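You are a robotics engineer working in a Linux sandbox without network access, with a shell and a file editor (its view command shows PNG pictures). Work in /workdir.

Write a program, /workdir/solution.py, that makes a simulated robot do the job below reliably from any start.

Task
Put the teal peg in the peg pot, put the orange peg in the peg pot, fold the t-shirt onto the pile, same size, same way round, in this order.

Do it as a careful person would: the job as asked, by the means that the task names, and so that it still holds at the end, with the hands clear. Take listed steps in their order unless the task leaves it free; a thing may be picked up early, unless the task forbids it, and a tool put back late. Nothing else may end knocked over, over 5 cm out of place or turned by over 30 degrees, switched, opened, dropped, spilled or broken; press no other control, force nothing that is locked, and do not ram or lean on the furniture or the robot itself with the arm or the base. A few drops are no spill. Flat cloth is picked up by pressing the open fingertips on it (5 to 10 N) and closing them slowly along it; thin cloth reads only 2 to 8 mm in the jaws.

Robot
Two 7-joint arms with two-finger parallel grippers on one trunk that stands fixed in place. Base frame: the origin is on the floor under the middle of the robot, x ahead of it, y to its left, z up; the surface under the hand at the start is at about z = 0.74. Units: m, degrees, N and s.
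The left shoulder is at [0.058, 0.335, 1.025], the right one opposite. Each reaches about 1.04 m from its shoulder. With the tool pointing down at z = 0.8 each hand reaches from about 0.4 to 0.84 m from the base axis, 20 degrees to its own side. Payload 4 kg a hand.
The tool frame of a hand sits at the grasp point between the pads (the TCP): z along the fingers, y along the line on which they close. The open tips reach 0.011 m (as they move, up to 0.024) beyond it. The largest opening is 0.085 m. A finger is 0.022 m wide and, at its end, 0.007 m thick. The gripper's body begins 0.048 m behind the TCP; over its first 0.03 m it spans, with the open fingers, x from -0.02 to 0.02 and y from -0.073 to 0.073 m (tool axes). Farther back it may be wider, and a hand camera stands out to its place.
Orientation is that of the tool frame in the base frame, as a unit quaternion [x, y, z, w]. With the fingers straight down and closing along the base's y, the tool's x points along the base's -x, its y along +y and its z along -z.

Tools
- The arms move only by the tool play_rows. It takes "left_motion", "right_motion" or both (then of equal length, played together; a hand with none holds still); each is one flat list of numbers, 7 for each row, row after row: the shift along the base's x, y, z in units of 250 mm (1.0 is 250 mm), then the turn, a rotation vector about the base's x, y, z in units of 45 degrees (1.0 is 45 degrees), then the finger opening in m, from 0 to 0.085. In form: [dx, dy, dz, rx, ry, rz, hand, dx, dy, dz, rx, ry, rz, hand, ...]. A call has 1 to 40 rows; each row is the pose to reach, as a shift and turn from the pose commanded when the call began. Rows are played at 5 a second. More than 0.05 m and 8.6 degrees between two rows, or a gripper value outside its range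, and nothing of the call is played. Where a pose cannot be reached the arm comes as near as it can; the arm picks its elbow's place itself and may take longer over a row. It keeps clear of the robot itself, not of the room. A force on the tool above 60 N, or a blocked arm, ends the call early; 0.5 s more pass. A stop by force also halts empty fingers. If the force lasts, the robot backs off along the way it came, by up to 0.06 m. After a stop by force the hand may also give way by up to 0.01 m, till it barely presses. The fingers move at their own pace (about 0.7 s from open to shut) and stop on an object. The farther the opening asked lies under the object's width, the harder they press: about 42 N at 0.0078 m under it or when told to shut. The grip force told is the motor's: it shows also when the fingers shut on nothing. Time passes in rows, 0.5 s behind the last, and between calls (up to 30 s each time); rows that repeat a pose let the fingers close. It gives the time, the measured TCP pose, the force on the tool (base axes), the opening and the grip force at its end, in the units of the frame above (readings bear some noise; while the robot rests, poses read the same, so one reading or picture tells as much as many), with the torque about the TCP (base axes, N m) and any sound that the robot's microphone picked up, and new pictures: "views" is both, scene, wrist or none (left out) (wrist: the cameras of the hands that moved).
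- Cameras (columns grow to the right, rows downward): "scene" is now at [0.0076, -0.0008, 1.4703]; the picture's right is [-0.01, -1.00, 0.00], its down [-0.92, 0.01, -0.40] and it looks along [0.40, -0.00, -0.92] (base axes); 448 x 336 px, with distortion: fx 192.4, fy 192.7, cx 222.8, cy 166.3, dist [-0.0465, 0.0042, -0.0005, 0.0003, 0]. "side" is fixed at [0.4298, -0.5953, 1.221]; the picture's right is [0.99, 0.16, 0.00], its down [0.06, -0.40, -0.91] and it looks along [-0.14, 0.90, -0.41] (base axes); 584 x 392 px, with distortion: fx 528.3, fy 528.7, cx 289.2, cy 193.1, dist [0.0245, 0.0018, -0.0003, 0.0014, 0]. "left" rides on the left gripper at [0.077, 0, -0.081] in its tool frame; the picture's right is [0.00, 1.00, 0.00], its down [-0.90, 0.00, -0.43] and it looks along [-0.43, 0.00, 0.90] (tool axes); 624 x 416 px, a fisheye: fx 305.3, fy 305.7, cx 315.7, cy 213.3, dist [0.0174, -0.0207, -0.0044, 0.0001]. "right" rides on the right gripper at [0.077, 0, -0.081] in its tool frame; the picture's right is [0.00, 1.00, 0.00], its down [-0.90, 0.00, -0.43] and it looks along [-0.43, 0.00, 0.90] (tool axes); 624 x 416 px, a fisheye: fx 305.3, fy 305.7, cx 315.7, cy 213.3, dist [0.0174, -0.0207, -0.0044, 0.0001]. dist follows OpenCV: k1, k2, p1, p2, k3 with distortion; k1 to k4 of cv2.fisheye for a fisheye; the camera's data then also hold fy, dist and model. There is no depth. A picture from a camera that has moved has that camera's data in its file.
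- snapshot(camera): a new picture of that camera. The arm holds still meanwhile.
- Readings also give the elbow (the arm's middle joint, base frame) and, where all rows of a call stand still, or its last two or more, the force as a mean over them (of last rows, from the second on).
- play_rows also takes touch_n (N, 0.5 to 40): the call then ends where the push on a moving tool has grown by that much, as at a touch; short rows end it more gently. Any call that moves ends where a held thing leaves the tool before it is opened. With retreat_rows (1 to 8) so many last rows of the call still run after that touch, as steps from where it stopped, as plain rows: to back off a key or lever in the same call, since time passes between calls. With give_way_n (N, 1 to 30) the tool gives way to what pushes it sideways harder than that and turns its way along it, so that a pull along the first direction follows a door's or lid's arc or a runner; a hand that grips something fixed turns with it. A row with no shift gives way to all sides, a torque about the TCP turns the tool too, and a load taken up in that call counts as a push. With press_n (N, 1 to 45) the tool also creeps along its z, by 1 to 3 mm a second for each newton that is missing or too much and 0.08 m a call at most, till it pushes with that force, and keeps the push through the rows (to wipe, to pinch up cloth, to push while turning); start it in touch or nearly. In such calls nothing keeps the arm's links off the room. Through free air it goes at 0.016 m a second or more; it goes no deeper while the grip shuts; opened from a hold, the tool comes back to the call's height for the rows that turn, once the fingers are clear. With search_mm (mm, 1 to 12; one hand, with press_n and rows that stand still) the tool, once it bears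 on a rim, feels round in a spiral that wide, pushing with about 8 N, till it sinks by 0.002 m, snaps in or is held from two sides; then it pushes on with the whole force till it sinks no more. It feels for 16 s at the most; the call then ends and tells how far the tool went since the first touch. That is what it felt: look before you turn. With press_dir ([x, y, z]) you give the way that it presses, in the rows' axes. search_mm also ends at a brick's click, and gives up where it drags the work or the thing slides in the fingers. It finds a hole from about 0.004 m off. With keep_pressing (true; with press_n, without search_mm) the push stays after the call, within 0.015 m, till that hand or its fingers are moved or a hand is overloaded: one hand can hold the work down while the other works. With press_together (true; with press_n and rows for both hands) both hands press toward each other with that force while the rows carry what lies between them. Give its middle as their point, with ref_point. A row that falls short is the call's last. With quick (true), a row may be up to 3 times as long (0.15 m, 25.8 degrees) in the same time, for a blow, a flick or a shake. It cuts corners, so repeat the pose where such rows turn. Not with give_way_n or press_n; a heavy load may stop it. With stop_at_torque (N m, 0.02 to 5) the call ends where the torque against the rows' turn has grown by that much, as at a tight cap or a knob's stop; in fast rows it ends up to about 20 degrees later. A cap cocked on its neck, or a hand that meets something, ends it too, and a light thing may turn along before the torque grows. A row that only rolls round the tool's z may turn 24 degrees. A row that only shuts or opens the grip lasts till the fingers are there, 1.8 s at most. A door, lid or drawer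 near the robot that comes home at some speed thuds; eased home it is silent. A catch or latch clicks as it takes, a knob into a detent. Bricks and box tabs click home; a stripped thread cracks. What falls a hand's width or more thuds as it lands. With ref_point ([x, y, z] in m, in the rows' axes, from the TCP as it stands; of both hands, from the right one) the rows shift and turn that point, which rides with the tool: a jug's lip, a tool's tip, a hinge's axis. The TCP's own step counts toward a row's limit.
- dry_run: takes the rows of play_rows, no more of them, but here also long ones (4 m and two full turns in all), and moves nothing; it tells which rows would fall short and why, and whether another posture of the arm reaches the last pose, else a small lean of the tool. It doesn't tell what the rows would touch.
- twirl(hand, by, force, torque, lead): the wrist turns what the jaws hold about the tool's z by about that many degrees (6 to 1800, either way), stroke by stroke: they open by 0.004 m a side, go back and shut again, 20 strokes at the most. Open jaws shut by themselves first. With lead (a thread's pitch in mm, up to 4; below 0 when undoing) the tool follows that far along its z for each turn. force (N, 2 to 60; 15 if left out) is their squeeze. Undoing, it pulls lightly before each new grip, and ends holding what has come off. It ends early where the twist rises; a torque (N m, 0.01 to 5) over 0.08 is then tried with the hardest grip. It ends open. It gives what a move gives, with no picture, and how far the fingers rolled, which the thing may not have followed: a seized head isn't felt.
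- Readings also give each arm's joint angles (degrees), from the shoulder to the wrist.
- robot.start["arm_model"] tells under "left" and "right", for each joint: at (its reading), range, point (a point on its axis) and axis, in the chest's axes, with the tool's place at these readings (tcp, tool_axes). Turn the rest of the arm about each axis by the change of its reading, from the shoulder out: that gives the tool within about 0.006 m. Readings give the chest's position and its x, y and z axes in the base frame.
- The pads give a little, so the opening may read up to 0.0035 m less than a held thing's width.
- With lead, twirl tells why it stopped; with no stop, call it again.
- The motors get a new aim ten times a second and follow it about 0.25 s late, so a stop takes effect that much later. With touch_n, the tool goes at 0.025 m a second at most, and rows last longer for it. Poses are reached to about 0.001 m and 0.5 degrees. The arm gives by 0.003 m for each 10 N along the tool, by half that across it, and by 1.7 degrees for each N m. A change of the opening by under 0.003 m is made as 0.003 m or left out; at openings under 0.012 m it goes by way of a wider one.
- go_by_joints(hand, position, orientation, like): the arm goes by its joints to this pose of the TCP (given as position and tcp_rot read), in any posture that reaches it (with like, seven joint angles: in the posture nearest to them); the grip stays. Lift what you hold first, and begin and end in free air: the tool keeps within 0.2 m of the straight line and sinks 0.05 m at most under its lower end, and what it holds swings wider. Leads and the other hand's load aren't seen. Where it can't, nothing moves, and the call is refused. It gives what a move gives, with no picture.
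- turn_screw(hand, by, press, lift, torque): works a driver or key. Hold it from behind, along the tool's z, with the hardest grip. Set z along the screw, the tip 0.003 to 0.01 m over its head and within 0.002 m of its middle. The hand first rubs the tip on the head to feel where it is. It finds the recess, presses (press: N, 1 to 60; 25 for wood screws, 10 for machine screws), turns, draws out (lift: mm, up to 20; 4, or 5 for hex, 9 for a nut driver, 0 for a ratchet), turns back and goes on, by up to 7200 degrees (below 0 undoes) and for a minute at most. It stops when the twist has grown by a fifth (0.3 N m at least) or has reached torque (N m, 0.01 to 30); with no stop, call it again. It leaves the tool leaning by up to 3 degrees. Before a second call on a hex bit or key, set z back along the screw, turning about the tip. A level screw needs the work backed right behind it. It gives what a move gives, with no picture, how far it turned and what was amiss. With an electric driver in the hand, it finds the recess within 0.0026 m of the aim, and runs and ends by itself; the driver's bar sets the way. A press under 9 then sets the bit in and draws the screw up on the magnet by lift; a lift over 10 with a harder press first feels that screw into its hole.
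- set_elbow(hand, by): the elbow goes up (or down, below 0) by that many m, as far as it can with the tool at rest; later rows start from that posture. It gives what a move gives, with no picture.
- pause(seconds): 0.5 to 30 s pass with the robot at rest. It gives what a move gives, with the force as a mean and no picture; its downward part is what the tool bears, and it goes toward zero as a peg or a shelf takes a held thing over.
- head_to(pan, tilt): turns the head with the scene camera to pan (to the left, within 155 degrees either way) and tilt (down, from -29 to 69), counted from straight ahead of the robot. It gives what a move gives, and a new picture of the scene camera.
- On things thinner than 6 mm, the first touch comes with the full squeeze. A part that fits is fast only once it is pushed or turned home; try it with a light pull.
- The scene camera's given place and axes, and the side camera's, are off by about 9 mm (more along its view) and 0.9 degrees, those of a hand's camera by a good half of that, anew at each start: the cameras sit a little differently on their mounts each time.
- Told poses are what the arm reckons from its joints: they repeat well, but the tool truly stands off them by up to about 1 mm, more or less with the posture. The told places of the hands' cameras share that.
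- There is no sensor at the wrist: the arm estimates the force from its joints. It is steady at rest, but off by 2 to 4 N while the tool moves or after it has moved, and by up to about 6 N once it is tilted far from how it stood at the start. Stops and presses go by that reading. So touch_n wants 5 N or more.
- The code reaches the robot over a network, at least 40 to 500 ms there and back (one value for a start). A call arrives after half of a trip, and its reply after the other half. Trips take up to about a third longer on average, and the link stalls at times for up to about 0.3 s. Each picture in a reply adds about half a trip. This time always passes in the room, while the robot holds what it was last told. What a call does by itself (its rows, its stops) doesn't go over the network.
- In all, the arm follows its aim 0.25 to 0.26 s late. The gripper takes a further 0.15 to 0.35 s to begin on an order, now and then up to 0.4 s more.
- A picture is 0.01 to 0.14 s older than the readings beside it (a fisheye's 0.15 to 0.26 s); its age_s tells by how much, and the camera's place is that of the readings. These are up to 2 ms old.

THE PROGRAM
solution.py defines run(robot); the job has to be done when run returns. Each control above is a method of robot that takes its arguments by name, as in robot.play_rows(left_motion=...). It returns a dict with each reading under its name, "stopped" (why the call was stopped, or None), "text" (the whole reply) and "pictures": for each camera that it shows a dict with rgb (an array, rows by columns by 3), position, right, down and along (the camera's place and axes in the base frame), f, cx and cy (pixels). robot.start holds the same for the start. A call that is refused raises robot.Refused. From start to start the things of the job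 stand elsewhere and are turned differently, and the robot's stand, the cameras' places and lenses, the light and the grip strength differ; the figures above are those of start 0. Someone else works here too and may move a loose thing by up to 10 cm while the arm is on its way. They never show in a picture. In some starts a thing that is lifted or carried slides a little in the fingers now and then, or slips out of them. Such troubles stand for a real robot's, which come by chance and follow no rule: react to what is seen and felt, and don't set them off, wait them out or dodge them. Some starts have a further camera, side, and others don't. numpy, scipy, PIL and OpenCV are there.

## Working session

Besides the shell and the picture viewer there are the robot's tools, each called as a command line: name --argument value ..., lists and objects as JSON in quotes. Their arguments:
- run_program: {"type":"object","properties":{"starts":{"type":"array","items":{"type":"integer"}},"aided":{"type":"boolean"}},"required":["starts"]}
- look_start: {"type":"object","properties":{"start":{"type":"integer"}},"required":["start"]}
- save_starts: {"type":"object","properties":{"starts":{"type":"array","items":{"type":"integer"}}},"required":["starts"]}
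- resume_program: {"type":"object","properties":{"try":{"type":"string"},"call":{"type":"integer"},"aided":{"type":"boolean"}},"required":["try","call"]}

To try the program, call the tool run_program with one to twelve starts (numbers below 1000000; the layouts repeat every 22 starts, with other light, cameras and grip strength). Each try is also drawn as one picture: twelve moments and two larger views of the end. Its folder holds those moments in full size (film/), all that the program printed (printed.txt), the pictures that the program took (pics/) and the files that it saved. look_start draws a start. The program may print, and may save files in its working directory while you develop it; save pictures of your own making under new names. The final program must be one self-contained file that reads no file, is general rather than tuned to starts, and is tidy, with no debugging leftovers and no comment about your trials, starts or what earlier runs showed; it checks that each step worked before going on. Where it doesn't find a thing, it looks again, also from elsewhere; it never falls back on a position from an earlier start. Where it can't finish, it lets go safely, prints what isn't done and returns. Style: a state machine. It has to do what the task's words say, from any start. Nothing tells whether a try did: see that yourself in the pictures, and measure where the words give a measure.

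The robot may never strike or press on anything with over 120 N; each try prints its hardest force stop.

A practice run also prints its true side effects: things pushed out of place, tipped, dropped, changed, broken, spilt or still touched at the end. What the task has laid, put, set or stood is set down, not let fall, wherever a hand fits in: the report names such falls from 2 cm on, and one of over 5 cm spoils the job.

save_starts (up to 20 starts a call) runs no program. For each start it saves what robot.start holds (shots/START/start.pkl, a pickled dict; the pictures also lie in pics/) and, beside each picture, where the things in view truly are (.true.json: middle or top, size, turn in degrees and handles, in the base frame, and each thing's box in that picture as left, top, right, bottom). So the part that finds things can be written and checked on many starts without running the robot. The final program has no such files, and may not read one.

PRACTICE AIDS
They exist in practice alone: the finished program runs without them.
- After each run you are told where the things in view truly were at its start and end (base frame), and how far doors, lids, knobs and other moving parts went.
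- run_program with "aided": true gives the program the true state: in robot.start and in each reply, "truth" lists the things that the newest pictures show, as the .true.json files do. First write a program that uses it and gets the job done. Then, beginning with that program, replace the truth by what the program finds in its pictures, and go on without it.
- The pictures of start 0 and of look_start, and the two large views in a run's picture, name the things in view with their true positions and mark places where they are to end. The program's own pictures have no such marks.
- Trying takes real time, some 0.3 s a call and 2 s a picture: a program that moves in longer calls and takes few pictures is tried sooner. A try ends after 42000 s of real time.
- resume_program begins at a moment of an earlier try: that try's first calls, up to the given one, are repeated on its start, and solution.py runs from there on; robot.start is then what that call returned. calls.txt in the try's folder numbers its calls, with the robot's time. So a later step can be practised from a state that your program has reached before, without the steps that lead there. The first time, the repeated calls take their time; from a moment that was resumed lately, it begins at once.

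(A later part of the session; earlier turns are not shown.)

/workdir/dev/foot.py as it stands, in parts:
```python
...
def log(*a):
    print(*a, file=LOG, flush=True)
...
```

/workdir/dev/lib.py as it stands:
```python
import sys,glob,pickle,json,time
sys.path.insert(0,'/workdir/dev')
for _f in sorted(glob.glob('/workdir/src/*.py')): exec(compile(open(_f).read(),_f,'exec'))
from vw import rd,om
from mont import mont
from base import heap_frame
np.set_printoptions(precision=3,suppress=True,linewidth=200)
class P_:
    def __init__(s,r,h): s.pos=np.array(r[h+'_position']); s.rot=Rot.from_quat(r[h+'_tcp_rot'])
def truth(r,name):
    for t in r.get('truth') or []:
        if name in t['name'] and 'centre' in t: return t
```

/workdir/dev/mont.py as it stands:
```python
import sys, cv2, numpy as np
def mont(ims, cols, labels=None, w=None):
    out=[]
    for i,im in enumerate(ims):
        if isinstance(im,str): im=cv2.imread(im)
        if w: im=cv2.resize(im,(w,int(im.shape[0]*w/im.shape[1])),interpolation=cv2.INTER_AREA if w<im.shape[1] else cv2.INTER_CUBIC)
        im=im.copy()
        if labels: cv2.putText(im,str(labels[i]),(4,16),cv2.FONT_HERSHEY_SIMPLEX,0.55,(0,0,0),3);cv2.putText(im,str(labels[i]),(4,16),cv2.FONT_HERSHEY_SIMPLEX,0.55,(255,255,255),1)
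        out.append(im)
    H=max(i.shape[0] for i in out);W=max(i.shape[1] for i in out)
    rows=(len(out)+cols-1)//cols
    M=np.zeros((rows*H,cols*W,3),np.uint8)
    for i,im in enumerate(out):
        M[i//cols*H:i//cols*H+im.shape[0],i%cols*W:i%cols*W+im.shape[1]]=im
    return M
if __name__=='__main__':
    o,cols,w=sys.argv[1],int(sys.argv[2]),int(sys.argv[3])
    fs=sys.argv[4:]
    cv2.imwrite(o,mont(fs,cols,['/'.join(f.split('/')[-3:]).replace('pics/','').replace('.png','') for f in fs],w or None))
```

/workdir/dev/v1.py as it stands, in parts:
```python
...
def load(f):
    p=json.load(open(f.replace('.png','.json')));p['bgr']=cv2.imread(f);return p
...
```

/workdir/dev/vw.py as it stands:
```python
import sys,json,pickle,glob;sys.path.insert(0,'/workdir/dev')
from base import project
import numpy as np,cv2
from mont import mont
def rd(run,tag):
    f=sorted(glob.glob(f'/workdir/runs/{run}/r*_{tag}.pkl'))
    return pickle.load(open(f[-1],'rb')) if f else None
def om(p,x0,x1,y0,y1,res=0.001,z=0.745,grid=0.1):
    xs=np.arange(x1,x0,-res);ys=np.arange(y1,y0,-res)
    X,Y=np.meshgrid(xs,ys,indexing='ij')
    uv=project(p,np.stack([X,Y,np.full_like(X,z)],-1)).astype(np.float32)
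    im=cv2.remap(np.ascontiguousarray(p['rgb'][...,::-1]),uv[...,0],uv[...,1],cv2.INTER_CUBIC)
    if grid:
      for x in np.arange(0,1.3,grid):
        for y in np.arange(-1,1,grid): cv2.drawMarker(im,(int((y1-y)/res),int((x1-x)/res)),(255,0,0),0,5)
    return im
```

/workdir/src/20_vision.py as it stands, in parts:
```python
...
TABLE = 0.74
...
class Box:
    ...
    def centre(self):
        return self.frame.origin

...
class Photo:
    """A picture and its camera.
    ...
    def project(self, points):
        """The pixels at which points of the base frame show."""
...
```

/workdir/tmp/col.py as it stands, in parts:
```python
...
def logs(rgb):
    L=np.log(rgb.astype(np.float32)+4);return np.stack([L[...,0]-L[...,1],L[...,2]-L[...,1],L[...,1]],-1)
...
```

```bash
cd /workdir && for s in 92 96; do awk '/^==/{print prev, $0} /^[0-9]+ \[/{prev=$1" "$2}END{print prev}' runs/012_start$s/log.txt | tr '\n' ';'; echo; done; awk '/== stack/,/== inspect/' runs/012_start92/log.txt | cut -c1-250; awk '/== stack/,/== inspect/' runs/012_start99/log.txt | cut -c1-250; ls runs/012_start92 runs/012_start92/film
```

```text
 == survey;7 [+76] == put_teal_peg;17 [+140] == put_orange_peg;28 [+213] == spread_by_cuffs;40 [+1064] == turn_over;49 [+1591] == smooth_out;58 [+1975] == fold_first_side;71 [+2501] == fold_second_side;85 [+3177] == fold_across;95 [+3638] == stack;107 [+4118] == inspect;109 [+4131];
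 == survey;7 [+65] == put_teal_peg;17 [+120] == put_orange_peg;28 [+192] == spread_by_cuffs;40 [+1021] == turn_over;49 [+1448] == smooth_out;58 [+1900] == fold_first_side;72 [+2374] == fold_second_side;86 [+2972] == fold_across;93 [+3271] == stack;106 [+3778] == inspect;108 [+3792];
== stack
96 [+3646] stack rest<make_way_for play_rows n14 t291.3  | l [0.35, 0.52, 1.059] F[1.1, -0.9, 0.5] w0.0852 j[-66, 8, -36, 98, 5, 76, -4]
97 [+3653] stack look<close_in play_rows n11 t294.6  | r [0.484, -0.548, 1.065] F[1.4, 0.4, 0.1] w0.0832 j[-42, 25, -24, 73, 10, 84, -7]
      TRUE own [[0.733, -0.073, 0.756], [0.73, -0.098, 0.752], [0.648, -0.089, 0.752], [0.662, -0.101, 0.767]] neck [0.748, -0.082, 0.753] open 0.25 top 0.78 corners [[0.544, -0.15, 0.743], [0.731, -0.169, 0.742], [0.745, -0.005, 0.742], [0.548, 0.01
    search pile {'origin': [0.4967, -0.5509], 'angle': 19.6} 0.229 0.19
98 [+3669] stack pinch<pinch play_rows n17 t299.3  | l [0.693, 0.019, 0.796] F[-0.2, -0.1, 0.0] w0.0448 j[11, 68, -36, 45, 28, 66, -33] | r [0.689, -0.167, 0.796] F[0.9, 0.0, -1.5] w0.0456 j[-2, 62, -28, 58, 17, 62, -22]
99 [+3689] stack pinch<pinch play_rows n2 t300.6  | l [0.693, 0.018, 0.767] F[-0.2, 0.1, 3.5] w0.0452 j[11, 71, -38, 47, 30, 64, -34] | r [0.689, -0.167, 0.767] F[0.4, 0.9, 2.3] w0.0456 j[-1, 64, -27, 59, 17, 59, -22]
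100 [+3769] stack pinch<pinch play_rows n8 t303.1  | l [0.695, -0.004, 0.77] F[-0.3, 4.1, 11.9] w0.004 j[13, 72, -37, 43, 30, 65, -35] | r [0.692, -0.146, 0.771] F[-1.1, -3.6, 13.6] w0.0036 j[1, 64, -27, 58, 17, 59, -23]
    TRY stack 0 {'left': (0.004, 12), 'right': (0.0036, 15)}
    PINCH {'tag': 'stack', 'call': 98, 'hands': {'left': ([0.6933, 0.0147, 0.7422], 178.4, 0.045, 0.004), 'right': ([0.6883, -0.1627, 0.7418], 178.4, 0.045, 0.0036)}}
    SHORT 0.0 [array([ 18., -40.]), array([ 18., -38.]), array([ 19., -37.]), array([ 19., -37.])]
101 [+3912] stack carry<carry play_rows n22 t308.7  | l [0.45, -0.481, 0.943] F[-0.5, -0.1, -1.2] w0.0036 j[57, 65, -26, 36, 31, 39, -96] | r [0.504, -0.626, 0.951] F[-0.6, 1.2, -2.0] w0.0028 j[-53, 45, -35, 64, 17, 84, 42]
     ! taken
      TRUE own [[0.565, -0.333, 0.756], [0.586, -0.346, 0.756], [0.553, -0.578, 0.8], [0.487, -0.512, 0.825]] neck [0.544, -0.549, 0.897] open 0.31 top 0.943 corners [[0.422, -0.502, 0.907], [0.555, -0.627, 0.902], [0.652, -0.375, 0.742], [0.508, -0.
103 [+4009] stack carry<carry play_rows n9 t312.9  | l [0.511, -0.46, 0.822] F[-0.7, 0.1, 0.0] w0.0036 j[54, 75, -26, 34, 34, 33, -93] | r [0.565, -0.603, 0.828] F[0.7, 0.1, 1.0] w0.0028 j[-46, 58, -33, 63, 21, 73, 37]
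     ! taken
      TRUE own [[0.564, -0.332, 0.756], [0.586, -0.345, 0.756], [0.563, -0.581, 0.796], [0.491, -0.514, 0.798]] neck [0.592, -0.543, 0.798] open 0.33 top 0.838 corners [[0.411, -0.474, 0.8], [0.574, -0.647, 0.808], [0.651, -0.376, 0.742], [0.507, -0.
105 [+4071] stack release<stack play_rows n4 t315.4  | l [0.498, -0.428, 0.904] F[-0.3, 0.1, -0.1] w0.0304 j[51, 63, -25, 46, 32, 33, -95]
106 [+4102] stack release<stack play_rows n4 t317.3  | r [0.572, -0.622, 0.91] F[0.4, -0.3, -1.2] w0.03 j[-45, 55, -33, 52, 19, 86, 40]
107 [+4118] stack rest<stack play_rows n25 t324.0  | l [0.351, 0.519, 1.06] F[0.5, -0.2, -0.3] w0.0852 j[-60, 7, -30, 97, 4, 76, -3]
== inspect
== stack
94 [+3261] stack rest<make_way_for play_rows n15 t275.5  | l [0.349, 0.52, 1.06] F[-0.6, -0.8, -1.1] w0.0848 j[-44, 6, -12, 98, 1, 76, 0]
95 [+3269] stack look<close_in play_rows n11 t278.6  | r [0.512, -0.658, 1.065] F[0.5, -0.2, 2.7] w0.0832 j[-32, 35, 9, 54, -6, 91, 3]
      TRUE own [[0.729, -0.185, 0.756], [0.732, -0.198, 0.749], [0.647, -0.223, 0.755], [0.649, -0.139, 0.749]] neck [0.728, -0.189, 0.771] open 0.24 top 0.79 corners [[0.556, -0.087, 0.754], [0.561, -0.256, 0.755], [0.751, -0.257, 0.772], [0.748, -0
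    search pile {'origin': [0.5154, -0.6679], 'angle': -24.3} 0.229 0.191
96 [+3297] stack pinch<pinch play_rows n18 t283.7  | l [0.609, -0.092, 0.795] F[-0.8, -1.4, -0.6] w0.0445 j[25, 65, -27, 50, 18, 63, -42] | r [0.69, -0.259, 0.796] F[-0.3, -2.2, 1.1] w0.0445 j[-1, 58, -5, 61, -7, 61, 2]
97 [+3331] stack pinch<pinch play_rows n2 t284.8  | l [0.609, -0.092, 0.767] F[-0.2, -0.3, 2.4] w0.0445 j[24, 67, -26, 51, 18, 60, -42] | r [0.69, -0.259, 0.768] F[-2.0, 1.4, 5.6] w0.0447 j[-1, 60, -5, 62, -7, 58, 3]
98 [+3428] stack pinch<pinch play_rows n8 t287.1  | l [0.612, -0.114, 0.77] F[-1.1, 4.2, 11.6] w0.0039 j[27, 68, -26, 46, 18, 62, -43] | r [0.693, -0.238, 0.772] F[-0.7, -2.6, 13.2] w0.0044 j[1, 60, -5, 61, -7, 58, 1]
    TRY stack 0 {'left': (0.0039, 12), 'right': (0.0044, 12)}
    PINCH {'tag': 'stack', 'call': 96, 'hands': {'left': ([0.6088, -0.0954, 0.7418], 180.2, 0.045, 0.0039), 'right': ([0.6893, -0.2548, 0.7418], 180.2, 0.045, 0.0044)}}
    SHORT 0.02 [array([ 22., -63.]), array([ 22., -63.]), array([ 21., -63.]), array([ 21., -63.])]
99 [+3595] stack carry<carry play_rows n22 t292.3  | l [0.49, -0.56, 0.904] F[-2.6, -2.2, -3.1] w0.0036 j[55, 78, -28, 32, 22, 7, -40] | r [0.52, -0.722, 0.919] F[-0.6, 1.0, 0.3] w0.0039 j[-45, 49, 2, 55, -11, 80, 24]
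     ! taken
      TRUE own [[0.566, -0.695, 0.841], [0.566, -0.708, 0.846], [0.482, -0.695, 0.881], [0.518, -0.633, 0.857]] neck [0.591, -0.678, 0.849] open 0.2 top 0.919 corners [[0.403, -0.697, 0.879], [0.587, -0.746, 0.888], [0.596, -0.578, 0.834], [0.463, -0
101 [+3663] stack carry<carry play_rows n6 t294.6  | l [0.483, -0.557, 0.816] F[-3.4, -3.7, 2.1] w0.0036 j[55, 86, -31, 32, 23, 0, -36] | r [0.514, -0.719, 0.829] F[0.3, -1.4, 3.4] w0.0039 j[-45, 53, 1, 64, -12, 67, 26]
     ! taken
      TRUE own [[0.573, -0.696, 0.805], [0.564, -0.709, 0.798], [0.471, -0.695, 0.805], [0.515, -0.63, 0.804]] neck [0.591, -0.676, 0.812] open 0.21 top 0.844 corners [[0.397, -0.694, 0.817], [0.575, -0.75, 0.816], [0.601, -0.583, 0.782], [0.461, -0.
103 [+3741] stack release<stack play_rows n4 t296.7  | l [0.48, -0.517, 0.885] F[-4.3, -3.5, -3.3] w0.0296 j[52, 72, -22, 50, 22, -6, -45]
104 [+3778] stack carry<carry play_rows n3 t298.0  | r [0.521, -0.738, 0.829] F[1.1, 0.0, 3.3] w0.0039 j[-46, 56, 2, 58, -12, 70, 27]
     ! taken
      TRUE own [[0.576, -0.699, 0.806], [0.569, -0.711, 0.799], [0.479, -0.71, 0.802], [0.514, -0.635, 0.801]] neck [0.599, -0.685, 0.809] open 0.23 top 0.842 corners [[0.401, -0.717, 0.806], [0.588, -0.761, 0.808], [0.605, -0.588, 0.793], [0.446, -0
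106 [+3824] stack release<stack play_rows n4 t299.9  | r [0.512, -0.756, 0.909] F[-0.9, 1.0, 1.7] w0.0299 j[-47, 53, 2, 50, -11, 82, 26]
107 [+3841] stack rest<stack play_rows n27 t306.4  | l [0.35, 0.52, 1.059] F[0.0, 0.4, -2.3] w0.0853 j[-77, 10, -51, 97, 8, 77, -8]
108 [+3848] stack unwind<rest go_by_joints n0 t309.7  | l [0.35, 0.52, 1.06] F[-0.1, -0.7, -1.1] w0.0853 j[-38, 6, -4, 98, 0, 76, 0] | r [0.512, -0.756, 0.91] F[-0.6, -2.2, 1.3] w0.0299 j[-47, 53, 2, 49, -11, 82, 26]
== inspect
runs/012_start92:
calls.txt
film
film.png
log.txt
offsets.pkl
pics
printed.txt
r000_start.pkl
r004_survey.pkl
r005_survey.pkl
r007_survey.pkl
r008_put_teal_peg.pkl
r017_put_teal_peg.pkl
r018_put_orange_peg.pkl
r027_put_orange_peg.pkl
r028_put_orange_peg.pkl
r030_spread_by_cuffs.pkl
r035_spread_by_cuffs.pkl
r037_spread_by_cuffs.pkl
r040_spread_by_cuffs.pkl
r045_turn_over.pkl
r047_turn_over.pkl
r049_turn_over.pkl
r054_smooth_out.pkl
r056_smooth_out.pkl
r058_smooth_out.pkl
r068_fold_first_side.pkl
r071_fold_first_side.pkl
r082_fold_second_side.pkl
r085_fold_second_side.pkl
r093_fold_across.pkl
r095_fold_across.pkl
r097_stack.pkl
r102_stack.pkl
r104_stack.pkl
r108_inspect.pkl
solution.py

runs/012_start92/film:
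00_0s.png
01_20s.png
02_43s.png
03_63s.png
04_81s.png
05_105s.png
06_139s.png
07_170s.png
08_200s.png
09_237s.png
10_295s.png
11_330s.png
```

```bash
cd /workdir && python - <<'E'
import sys; sys.path.insert(0,'/workdir/dev')
from lib import *
ims=[];lab=[]
for n in (95,98,99,101):
    for tag in ('fold_across','inspect'):
        f=[f for f in sorted(glob.glob(f'runs/012_start{n}/r*_{tag}.pkl')) if 'right' in pickle.load(open(f,'rb'))['pictures']][-1]
        r=pickle.load(open(f,'rb')); p=r['pictures']['right']; ph=Photo(p); c=np.array(truth(r,'yellow')['centre']); u,v=ph.project(c).astype(int); h=125
        im=cv2.copyMakeBorder(np.ascontiguousarray(p['rgb'][...,::-1]),300,300,300,300,cv2.BORDER_CONSTANT)[300+v-h:300+v+h,300+u-h:300+u+h]
        ims.append(im);lab.append(f'{n} {tag}')
cv2.imwrite('tmp/a.png',mont(ims,4,lab,440))
E
```

```text
(no output)
```

View /workdir/tmp/a.png

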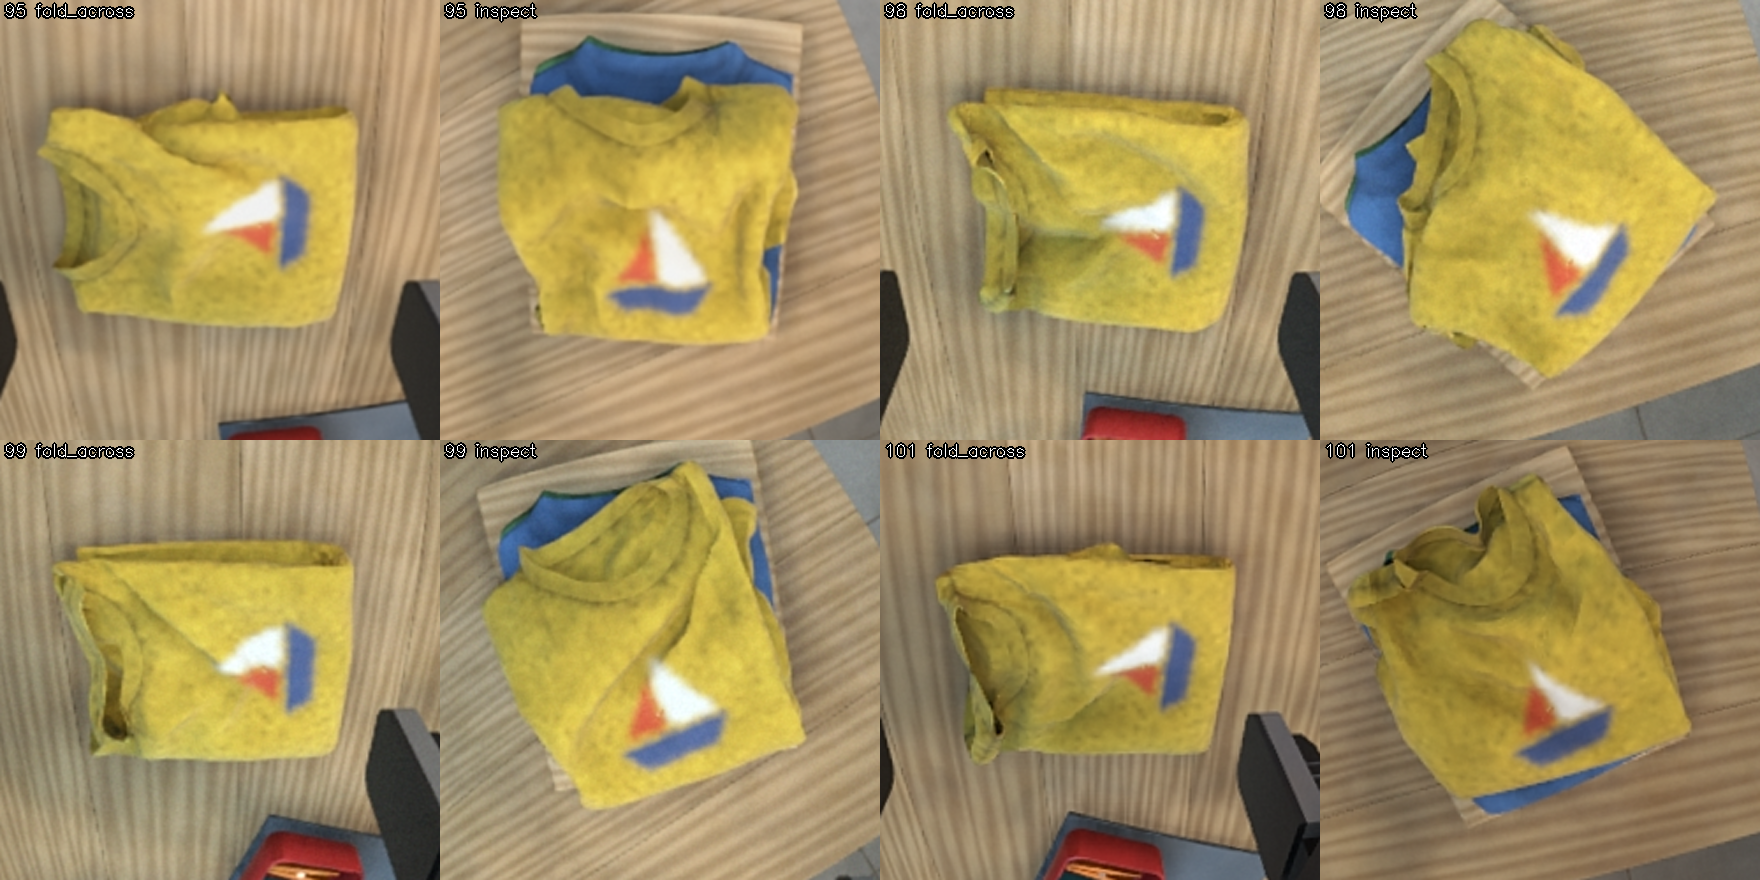

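```bash
cd /workdir && awk '/def fold_across/,/def inspect/' old/src_009/60_job.py; grep -n "^P = " -A4 old/src_009/60_job.py; HALF=0.16 python dev/looks.py 009 "[78,79,81,82,83,84,85,86,88,89,90,91]" fold_across,inspect 0.0013 8 1; for s in 78 79 81 82 83 84 85 86 88 89 90 91 92 93 94 95 96 97 98 99 100 101 103 104; do python - <<E
import pickle,glob
f=glob.glob('/workdir/runs/0*_start$s/r000_start.pkl')[-1]; r=pickle.load(open(f,'rb'))
p=r['pictures'].get('side'); print($s,$s%22, p and [round(float(v),2) for v in p['position']], p and [round(float(v),2) for v in p['along']])
E
done
```

```text
    def fold_across(self):
        """Folds the strip over to the length of those on the pile."""
        arms, handling, shirt = self.arms, self.handling, self.shirt
        frame, length = shirt.frame, self.scene.pile.length
        if P["half"] == "collar":
            way = 1
            spots = both(lambda hand: (shirt.end(-1, SIDE[hand] * P["half_lat"]), SIDE[hand] * P["half_lat"]))
            grips = both(lambda hand: handling.at_edge(hand, Frame(frame.point(*spots[hand]), frame.angle),
                                                       frame.angle + 180 + 90 * SIDE[hand], -SIDE[hand] * frame.left * 12))
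        else:
            way = -1
            spots = both(lambda hand: shirt.extreme([1, SIDE[hand]]) - [0.002, SIDE[hand] * 0.006])
            grips = both(lambda hand: handling.at_edge(hand, Frame(frame.point(*spots[hand]), frame.angle + 180 + SIDE[hand] * 40),
                                                       frame.angle + 180 - 50 * SIDE[hand], unit(frame.angle - 50 * SIDE[hand]) * 20))
        grips = handling.pinch(grips)
        held = False
        if grips:
            ends = both(lambda hand: arms.reaching(
                hand, at(frame.point(2 * length - frame.local(grips[hand].taken)[0] - way * P["half_allow"], frame.local(grips[hand].pose.tips[:2])[1]), TABLE + P["half_drop"]),
                grips[hand].pose.yaw, 0.0, grips[hand].pose.lean if way > 0 else -SIDE[hand] * frame.left * 14))
            held = handling.swing(ends, P["half_arc"])
            handling.release(both(lambda hand: way * frame.ahead))
        if not held:
            self.shirt = self.scene.spread(frame, shirt.length).centred(0.15, 0.9)
            return self.fold_across
        self.shirt = self.scene.spread(Frame(frame.point(length if way > 0 else 0, 0), frame.angle), length).centred(0.15, 0.8)
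        return self.stack

    def stack(self):
        """Hangs the folded shirt from the middle of its fold and draws it onto the pile, collar first."""
        arms, scene, handling, shirt = self.arms, self.scene, self.handling, self.shirt
        hand = arms.nearest(scene.pile.centre)
        scene.look_at_pile()
        pile, frame = scene.pile, shirt.frame
        way = 1 if P["half"] == "collar" else -1
        edge = Frame(frame.point(shirt.end(-way, 0), 0), frame.angle + 90 - 90 * way)
        grips = handling.pinch({hand: handling.at_edge(hand, edge, frame.angle + 180 + 90 * SIDE[hand], bite=P["bite"] + 0.004, opening=P["opening"] + 0.01)})
        if not grips:
            self.shirt = scene.spread(frame, shirt.length)
            return self.stack
        pose = grips[hand].pose
        yaw = pose.yaw + pile.frame.angle - frame.angle

        def over_pile(ahead, height, lean=0):
            point = at(pile.frame.point(ahead - pile.length / 2, 0), PILE_TOP + height)
            return {hand: arms.reaching(hand, point, yaw, 0.0, pile.frame.ahead * lean)}

        lift = [{hand: arms.reaching(hand, at(edge.point(ahead, 0), TABLE + height), pose.yaw, 0.0)}
                for ahead, height in ((0.04, 0.1), (0.14, 0.2), (0.18, 0.31))]
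        end = edge.local(grips[hand].taken)[0] + P["stack_allow"]
        if not (handling.carry(*lift, over_pile(0.27, 0.25))
                and handling.carry(over_pile(end + 0.12, 0.115, P["stack_lean"] / 2), over_pile(end + 0.02, 0.025, P["stack_lean"]),
                                   over_pile(end, 0.008, P["stack_lean"]), step=0.035)):
            return self.put_down
        handling.release({hand: -pile.frame.ahead})
        return self.inspect

    def inspect(self):
10:P = dict(bite=0.028, opening=0.03, let=0.03, sweep=0.03, hem_in=0.009, hem_stretch=0.004, relay=True, s=0.13, lay_drag=0.03, side_allow=0.0, side_arc=0.6, stretch=0.005,
11-         half="hem", half_allow=0.0, half_arc=0.7, half_lat=0.075, stack_lean=0, stack_allow=0.0, seq=False,
12-         cuff_roll=60, cross_lean=36, own_lean=20, drop=0.01, half_drop=0.016)
13-
14-
78 12 [1.16, 0.39, 1.23] [-0.77, -0.45, -0.46]
79 13 [0.86, 0.63, 1.21] [-0.52, -0.74, -0.42]
81 15 [0.78, 0.55, 1.23] [-0.43, -0.77, -0.47]
82 16 [0.16, 0.72, 1.04] [0.42, -0.88, -0.2]
83 17 [0.11, 0.59, 1.09] [0.56, -0.8, -0.22]
84 18 [0.62, 0.62, 1.09] [-0.47, -0.84, -0.25]
85 19 [0.9, 0.51, 1.24] [-0.66, -0.58, -0.47]
86 20 [0.99, -0.56, 1.19] [-0.58, 0.72, -0.39]
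88 0 [0.84, 0.66, 1.05] [-0.65, -0.72, -0.22]
89 1 [0.22, -0.62, 1.13] [0.18, 0.94, -0.28]
90 2 [0.33, 0.8, 1.06] [0.06, -0.98, -0.21]
91 3 [0.31, -0.86, 1.1] [0.07, 0.97, -0.22]
92 4 [0.86, 0.61, 1.16] [-0.57, -0.73, -0.37]
93 5 [1.0, -0.09, 1.23] [-0.81, 0.35, -0.47]
94 6 [0.24, 0.8, 1.19] [0.15, -0.92, -0.36]
95 7 [0.25, 0.78, 1.04] [0.18, -0.97, -0.18]
96 8 [0.22, -0.64, 1.17] [0.2, 0.92, -0.34]
97 9 [0.21, -0.67, 1.22] [0.33, 0.87, -0.37]
98 10 [0.94, 0.62, 1.19] [-0.57, -0.71, -0.41]
99 11 [0.12, 0.68, 1.09] [0.37, -0.9, -0.22]
100 12 [1.2, 0.29, 1.23] [-0.83, -0.28, -0.48]
101 13 [0.68, -0.66, 1.24] [-0.25, 0.87, -0.44]
103 15 [0.14, 0.55, 1.18] [0.49, -0.8, -0.34]
104 16 [0.87, 0.68, 1.14] [-0.53, -0.79, -0.31]
```

View /workdir/tmp/a.png

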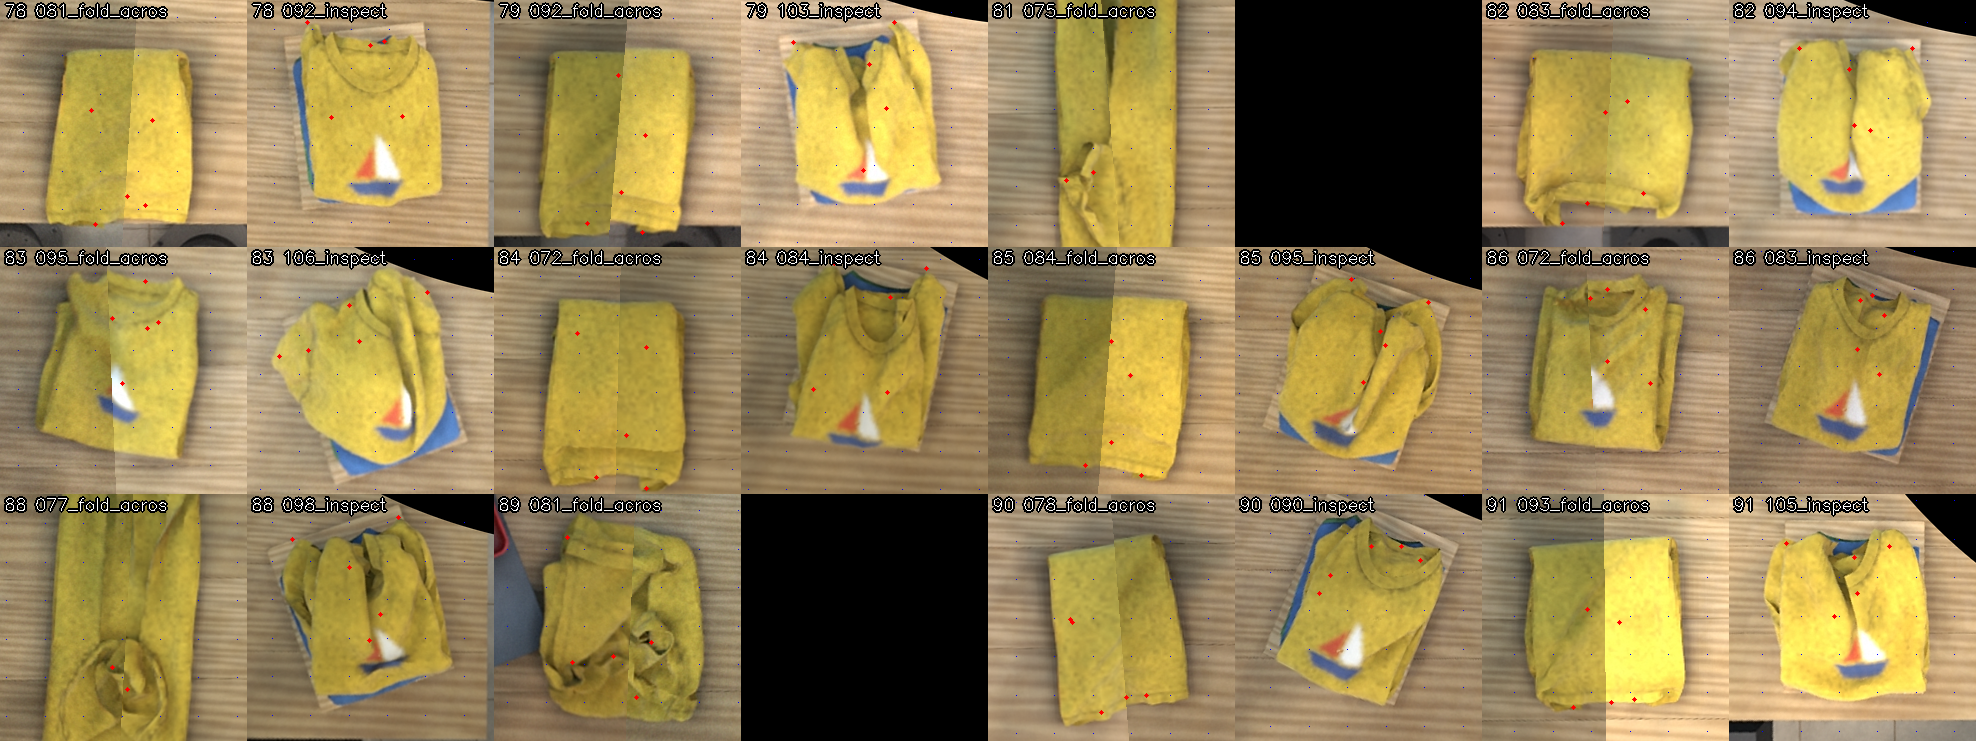

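```bash
cd /workdir && cat > tmp/tint.py <<'E'
import sys; sys.path.insert(0,'/workdir/dev')
from lib import *
def seed(pic,centre):
    ph=Photo(pic); logs=np.log(ph.rgb+4); tint=logs[...,[0,2]]-logs[...,[1]]
    s=np.linspace(-.2,.2,41); x,y=np.meshgrid(centre[0]+s,centre[1]+s*2); px=ph.project(np.dstack([x,y,np.full_like(x,TABLE)])).reshape(-1,2).round().astype(int)
    h,w=ph.lit.shape; px=px[(px[:,0]>=0)&(px[:,0]<w)&(px[:,1]>=0)&(px[:,1]<h)]
    t=tint[px[:,1],px[:,0]]; t=t[ph.rgb[px[:,1],px[:,0],1]>70]
    if len(t)<30: return None
    d=np.linalg.norm(t[:,None]-t[None,::5],axis=-1)<0.04; k=d.sum(0).argmax(); m=np.median(t[d[:,k]],0)
    old=np.median((tint-np.moveaxis(ph.tint,0,-1)).reshape(-1,2),0)
    return m,d[:,k].mean(),old
fs=sorted(glob.glob('/workdir/shots/*/start.pkl'))+sorted(glob.glob('/workdir/runs/*/r000_start.pkl'))
out={c:[] for c in ('scene','left','right')}
for f in fs:
    r=pickle.load(open(f,'rb')); c=(np.array(r['left_position'])+r['right_position'])[:2]/2
    c=c+0.1*c/np.linalg.norm(c)
    for cam in out:
        v=seed(r['pictures'][cam],c); out[cam].append([*v[0],v[1],np.linalg.norm(v[0]-v[2])])
        if out[cam][-1][3]>0.03 or v[1]<0.3: print(f,cam,v)
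for c,v in out.items(): v=np.array(v); print(c,v.min(0),v.mean(0),v.max(0))
for run in ('012_start92','012_start99'):
  for f in sorted(glob.glob(f'/workdir/runs/{run}/r*.pkl')):
    r=pickle.load(open(f,'rb'))
    print(f.split('/')[-1],[(c,np.round(seed(p,(0.55,-0.1))[0],2).tolist()) for c,p in r['pictures'].items() if c!='side' and seed(p,(0.55,-0.1))])
E
python tmp/tint.py 2>&1 | cut -c1-170 | head -90
```

```text
/workdir/shots/18/start.pkl scene (array([ 0.115, -0.254], dtype=float32), np.float64(0.5641486810551559), array([ 0.144, -0.28 ], dtype=float32))
/workdir/shots/22/start.pkl scene (array([ 0.137, -0.256], dtype=float32), np.float64(0.6044242029928432), array([ 0.157, -0.284], dtype=float32))
/workdir/shots/23/start.pkl scene (array([ 0.101, -0.214], dtype=float32), np.float64(0.5456836798991809), array([ 0.123, -0.237], dtype=float32))
/workdir/shots/5/start.pkl scene (array([ 0.131, -0.278], dtype=float32), np.float64(0.4914021164021164), array([ 0.163, -0.305], dtype=float32))
/workdir/shots/5/start.pkl right (array([ 0.12 , -0.284], dtype=float32), np.float64(0.5100064557779213), array([ 0.147, -0.305], dtype=float32))
/workdir/shots/6/start.pkl scene (array([ 0.132, -0.249], dtype=float32), np.float64(0.49871134020618557), array([ 0.158, -0.275], dtype=float32))
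/workdir/runs/007_start49/r000_start.pkl scene (array([ 0.125, -0.217], dtype=float32), np.float64(0.46923597025016905), array([ 0.16 , -0.252], dtype=float32))
/workdir/runs/007_start62/r000_start.pkl right (array([ 0.081, -0.206], dtype=float32), np.float64(0.5787523162445954), array([ 0.105, -0.226], dtype=float32))
/workdir/runs/008_start66/r000_start.pkl scene (array([ 0.08 , -0.237], dtype=float32), np.float64(0.6242083040112597), array([ 0.107, -0.259], dtype=float32))
/workdir/runs/008_start70/r000_start.pkl scene (array([ 0.143, -0.271], dtype=float32), np.float64(0.5643627140139506), array([ 0.169, -0.299], dtype=float32))
/workdir/runs/008_start71/r000_start.pkl scene (array([ 0.15 , -0.289], dtype=float32), np.float64(0.5246238030095759), array([ 0.178, -0.311], dtype=float32))
/workdir/runs/008_start71/r000_start.pkl right (array([ 0.181, -0.283], dtype=float32), np.float64(0.47918243754731266), array([ 0.206, -0.305], dtype=float32))
/workdir/runs/008_start72/r000_start.pkl scene (array([ 0.12 , -0.233], dtype=float32), np.float64(0.5829048843187661), array([ 0.148, -0.252], dtype=float32))
/workdir/runs/012_start93/r000_start.pkl scene (array([ 0.152, -0.318], dtype=float32), np.float64(0.4454609429978888), array([ 0.184, -0.345], dtype=float32))
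/workdir/runs/012_start94/r000_start.pkl scene (array([ 0.156, -0.248], dtype=float32), np.float64(0.6355555555555555), array([ 0.183, -0.269], dtype=float32))
/workdir/runs/012_start97/r000_start.pkl scene (array([ 0.232, -0.351], dtype=float32), np.float64(0.7099630996309964), array([ 0.119, -0.147], dtype=float32))
scene [ 0.079 -0.351  0.425  0.   ] [ 0.144 -0.258  0.623  0.019] [ 0.254 -0.184  0.76   0.233]
left [ 0.054 -0.324  0.394  0.   ] [ 0.131 -0.241  0.59   0.006] [ 0.191 -0.148  0.697  0.021]
right [ 0.044 -0.338  0.411  0.001] [ 0.134 -0.246  0.606  0.014] [ 0.192 -0.19   0.757  0.034]
r000_start.pkl [('scene', [0.10999999940395355, -0.23999999463558197]), ('right', [0.14000000059604645, -0.25]), ('left', [0.15000000596046448, -0.2800000011920929])]
r004_survey.pkl [('scene', [0.10999999940395355, -0.23999999463558197])]
r005_survey.pkl [('right', [0.14000000059604645, -0.25])]
r007_survey.pkl [('left', [0.1599999964237213, -0.28999999165534973])]
r008_put_teal_peg.pkl [('left', [0.1599999964237213, -0.30000001192092896])]
r017_put_teal_peg.pkl [('left', [0.15000000596046448, -0.28999999165534973])]
r018_put_orange_peg.pkl [('left', [0.1599999964237213, -0.30000001192092896])]
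r027_put_orange_peg.pkl [('left', [0.15000000596046448, -0.28999999165534973])]
r028_put_orange_peg.pkl [('left', [0.1599999964237213, -0.28999999165534973])]
r030_spread_by_cuffs.pkl [('right', [0.14000000059604645, -0.25])]
r035_spread_by_cuffs.pkl []
r037_spread_by_cuffs.pkl []
r040_spread_by_cuffs.pkl [('right', [0.15000000596046448, -0.25999999046325684]), ('left', [0.1599999964237213, -0.28999999165534973])]
r045_turn_over.pkl []
r047_turn_over.pkl []
r049_turn_over.pkl [('right', [0.14000000059604645, -0.8799999952316284]), ('left', [0.15000000596046448, -0.28999999165534973])]
r054_smooth_out.pkl []
r056_smooth_out.pkl []
r058_smooth_out.pkl [('right', [0.12999999523162842, -0.8600000143051147]), ('left', [0.1599999964237213, -0.28999999165534973])]
r068_fold_first_side.pkl []
r071_fold_first_side.pkl [('right', [0.14000000059604645, -0.25999999046325684]), ('left', [0.15000000596046448, -0.28999999165534973])]
r082_fold_second_side.pkl []
r085_fold_second_side.pkl [('right', [0.15000000596046448, -0.25999999046325684]), ('left', [0.15000000596046448, -0.28999999165534973])]
r093_fold_across.pkl []
r095_fold_across.pkl [('right', [0.1599999964237213, -0.27000001072883606]), ('left', [0.1599999964237213, -0.30000001192092896])]
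r097_stack.pkl [('right', [0.15000000596046448, -0.25999999046325684])]
r102_stack.pkl []
r104_stack.pkl []
r108_inspect.pkl [('right', [0.15000000596046448, -0.25999999046325684])]
r000_start.pkl [('scene', [0.15000000596046448, -0.2800000011920929]), ('right', [0.10999999940395355, -0.23999999463558197]), ('left', [0.09000000357627869, -0.209999993
r004_survey.pkl [('scene', [0.15000000596046448, -0.2800000011920929])]
r005_survey.pkl [('right', [0.10000000149011612, -0.23000000417232513])]
r007_survey.pkl [('left', [0.07000000029802322, -0.1899999976158142])]
r008_put_teal_peg.pkl [('left', [0.07999999821186066, -0.20000000298023224])]
r017_put_teal_peg.pkl [('left', [0.07000000029802322, -0.18000000715255737])]
r018_put_orange_peg.pkl [('left', [0.07999999821186066, -0.20000000298023224])]
r027_put_orange_peg.pkl [('left', [0.07000000029802322, -0.18000000715255737])]
r028_put_orange_peg.pkl [('left', [0.09000000357627869, -0.20000000298023224])]
r030_spread_by_cuffs.pkl [('right', [0.10000000149011612, -0.23000000417232513])]
r035_spread_by_cuffs.pkl []
r037_spread_by_cuffs.pkl []
r040_spread_by_cuffs.pkl [('right', [0.10999999940395355, -0.23999999463558197]), ('left', [0.09000000357627869, -0.20999999344348907])]
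r045_turn_over.pkl []
r047_turn_over.pkl []
r049_turn_over.pkl [('right', [0.10000000149011612, -0.23000000417232513]), ('left', [0.09000000357627869, -0.20000000298023224])]
r054_smooth_out.pkl []
r056_smooth_out.pkl []
r058_smooth_out.pkl [('right', [0.10000000149011612, -0.2199999988079071]), ('left', [0.09000000357627869, -0.20000000298023224])]
r069_fold_first_side.pkl []
r072_fold_first_side.pkl [('right', [0.10000000149011612, -0.2199999988079071]), ('left', [0.09000000357627869, -0.20000000298023224])]
r083_fold_second_side.pkl []
r086_fold_second_side.pkl [('right', [0.10000000149011612, -0.23000000417232513]), ('left', [0.09000000357627869, -0.20000000298023224])]
r091_fold_across.pkl []
r093_fold_across.pkl [('right', [0.10999999940395355, -0.23000000417232513]), ('left', [0.10000000149011612, -0.20999999344348907])]
r095_stack.pkl [('right', [0.10999999940395355, -0.23000000417232513])]
r100_stack.pkl []
r102_stack.pkl []
r105_stack.pkl []
r109_inspect.pkl [('right', [0.10000000149011612, -0.23000000417232513])]
```

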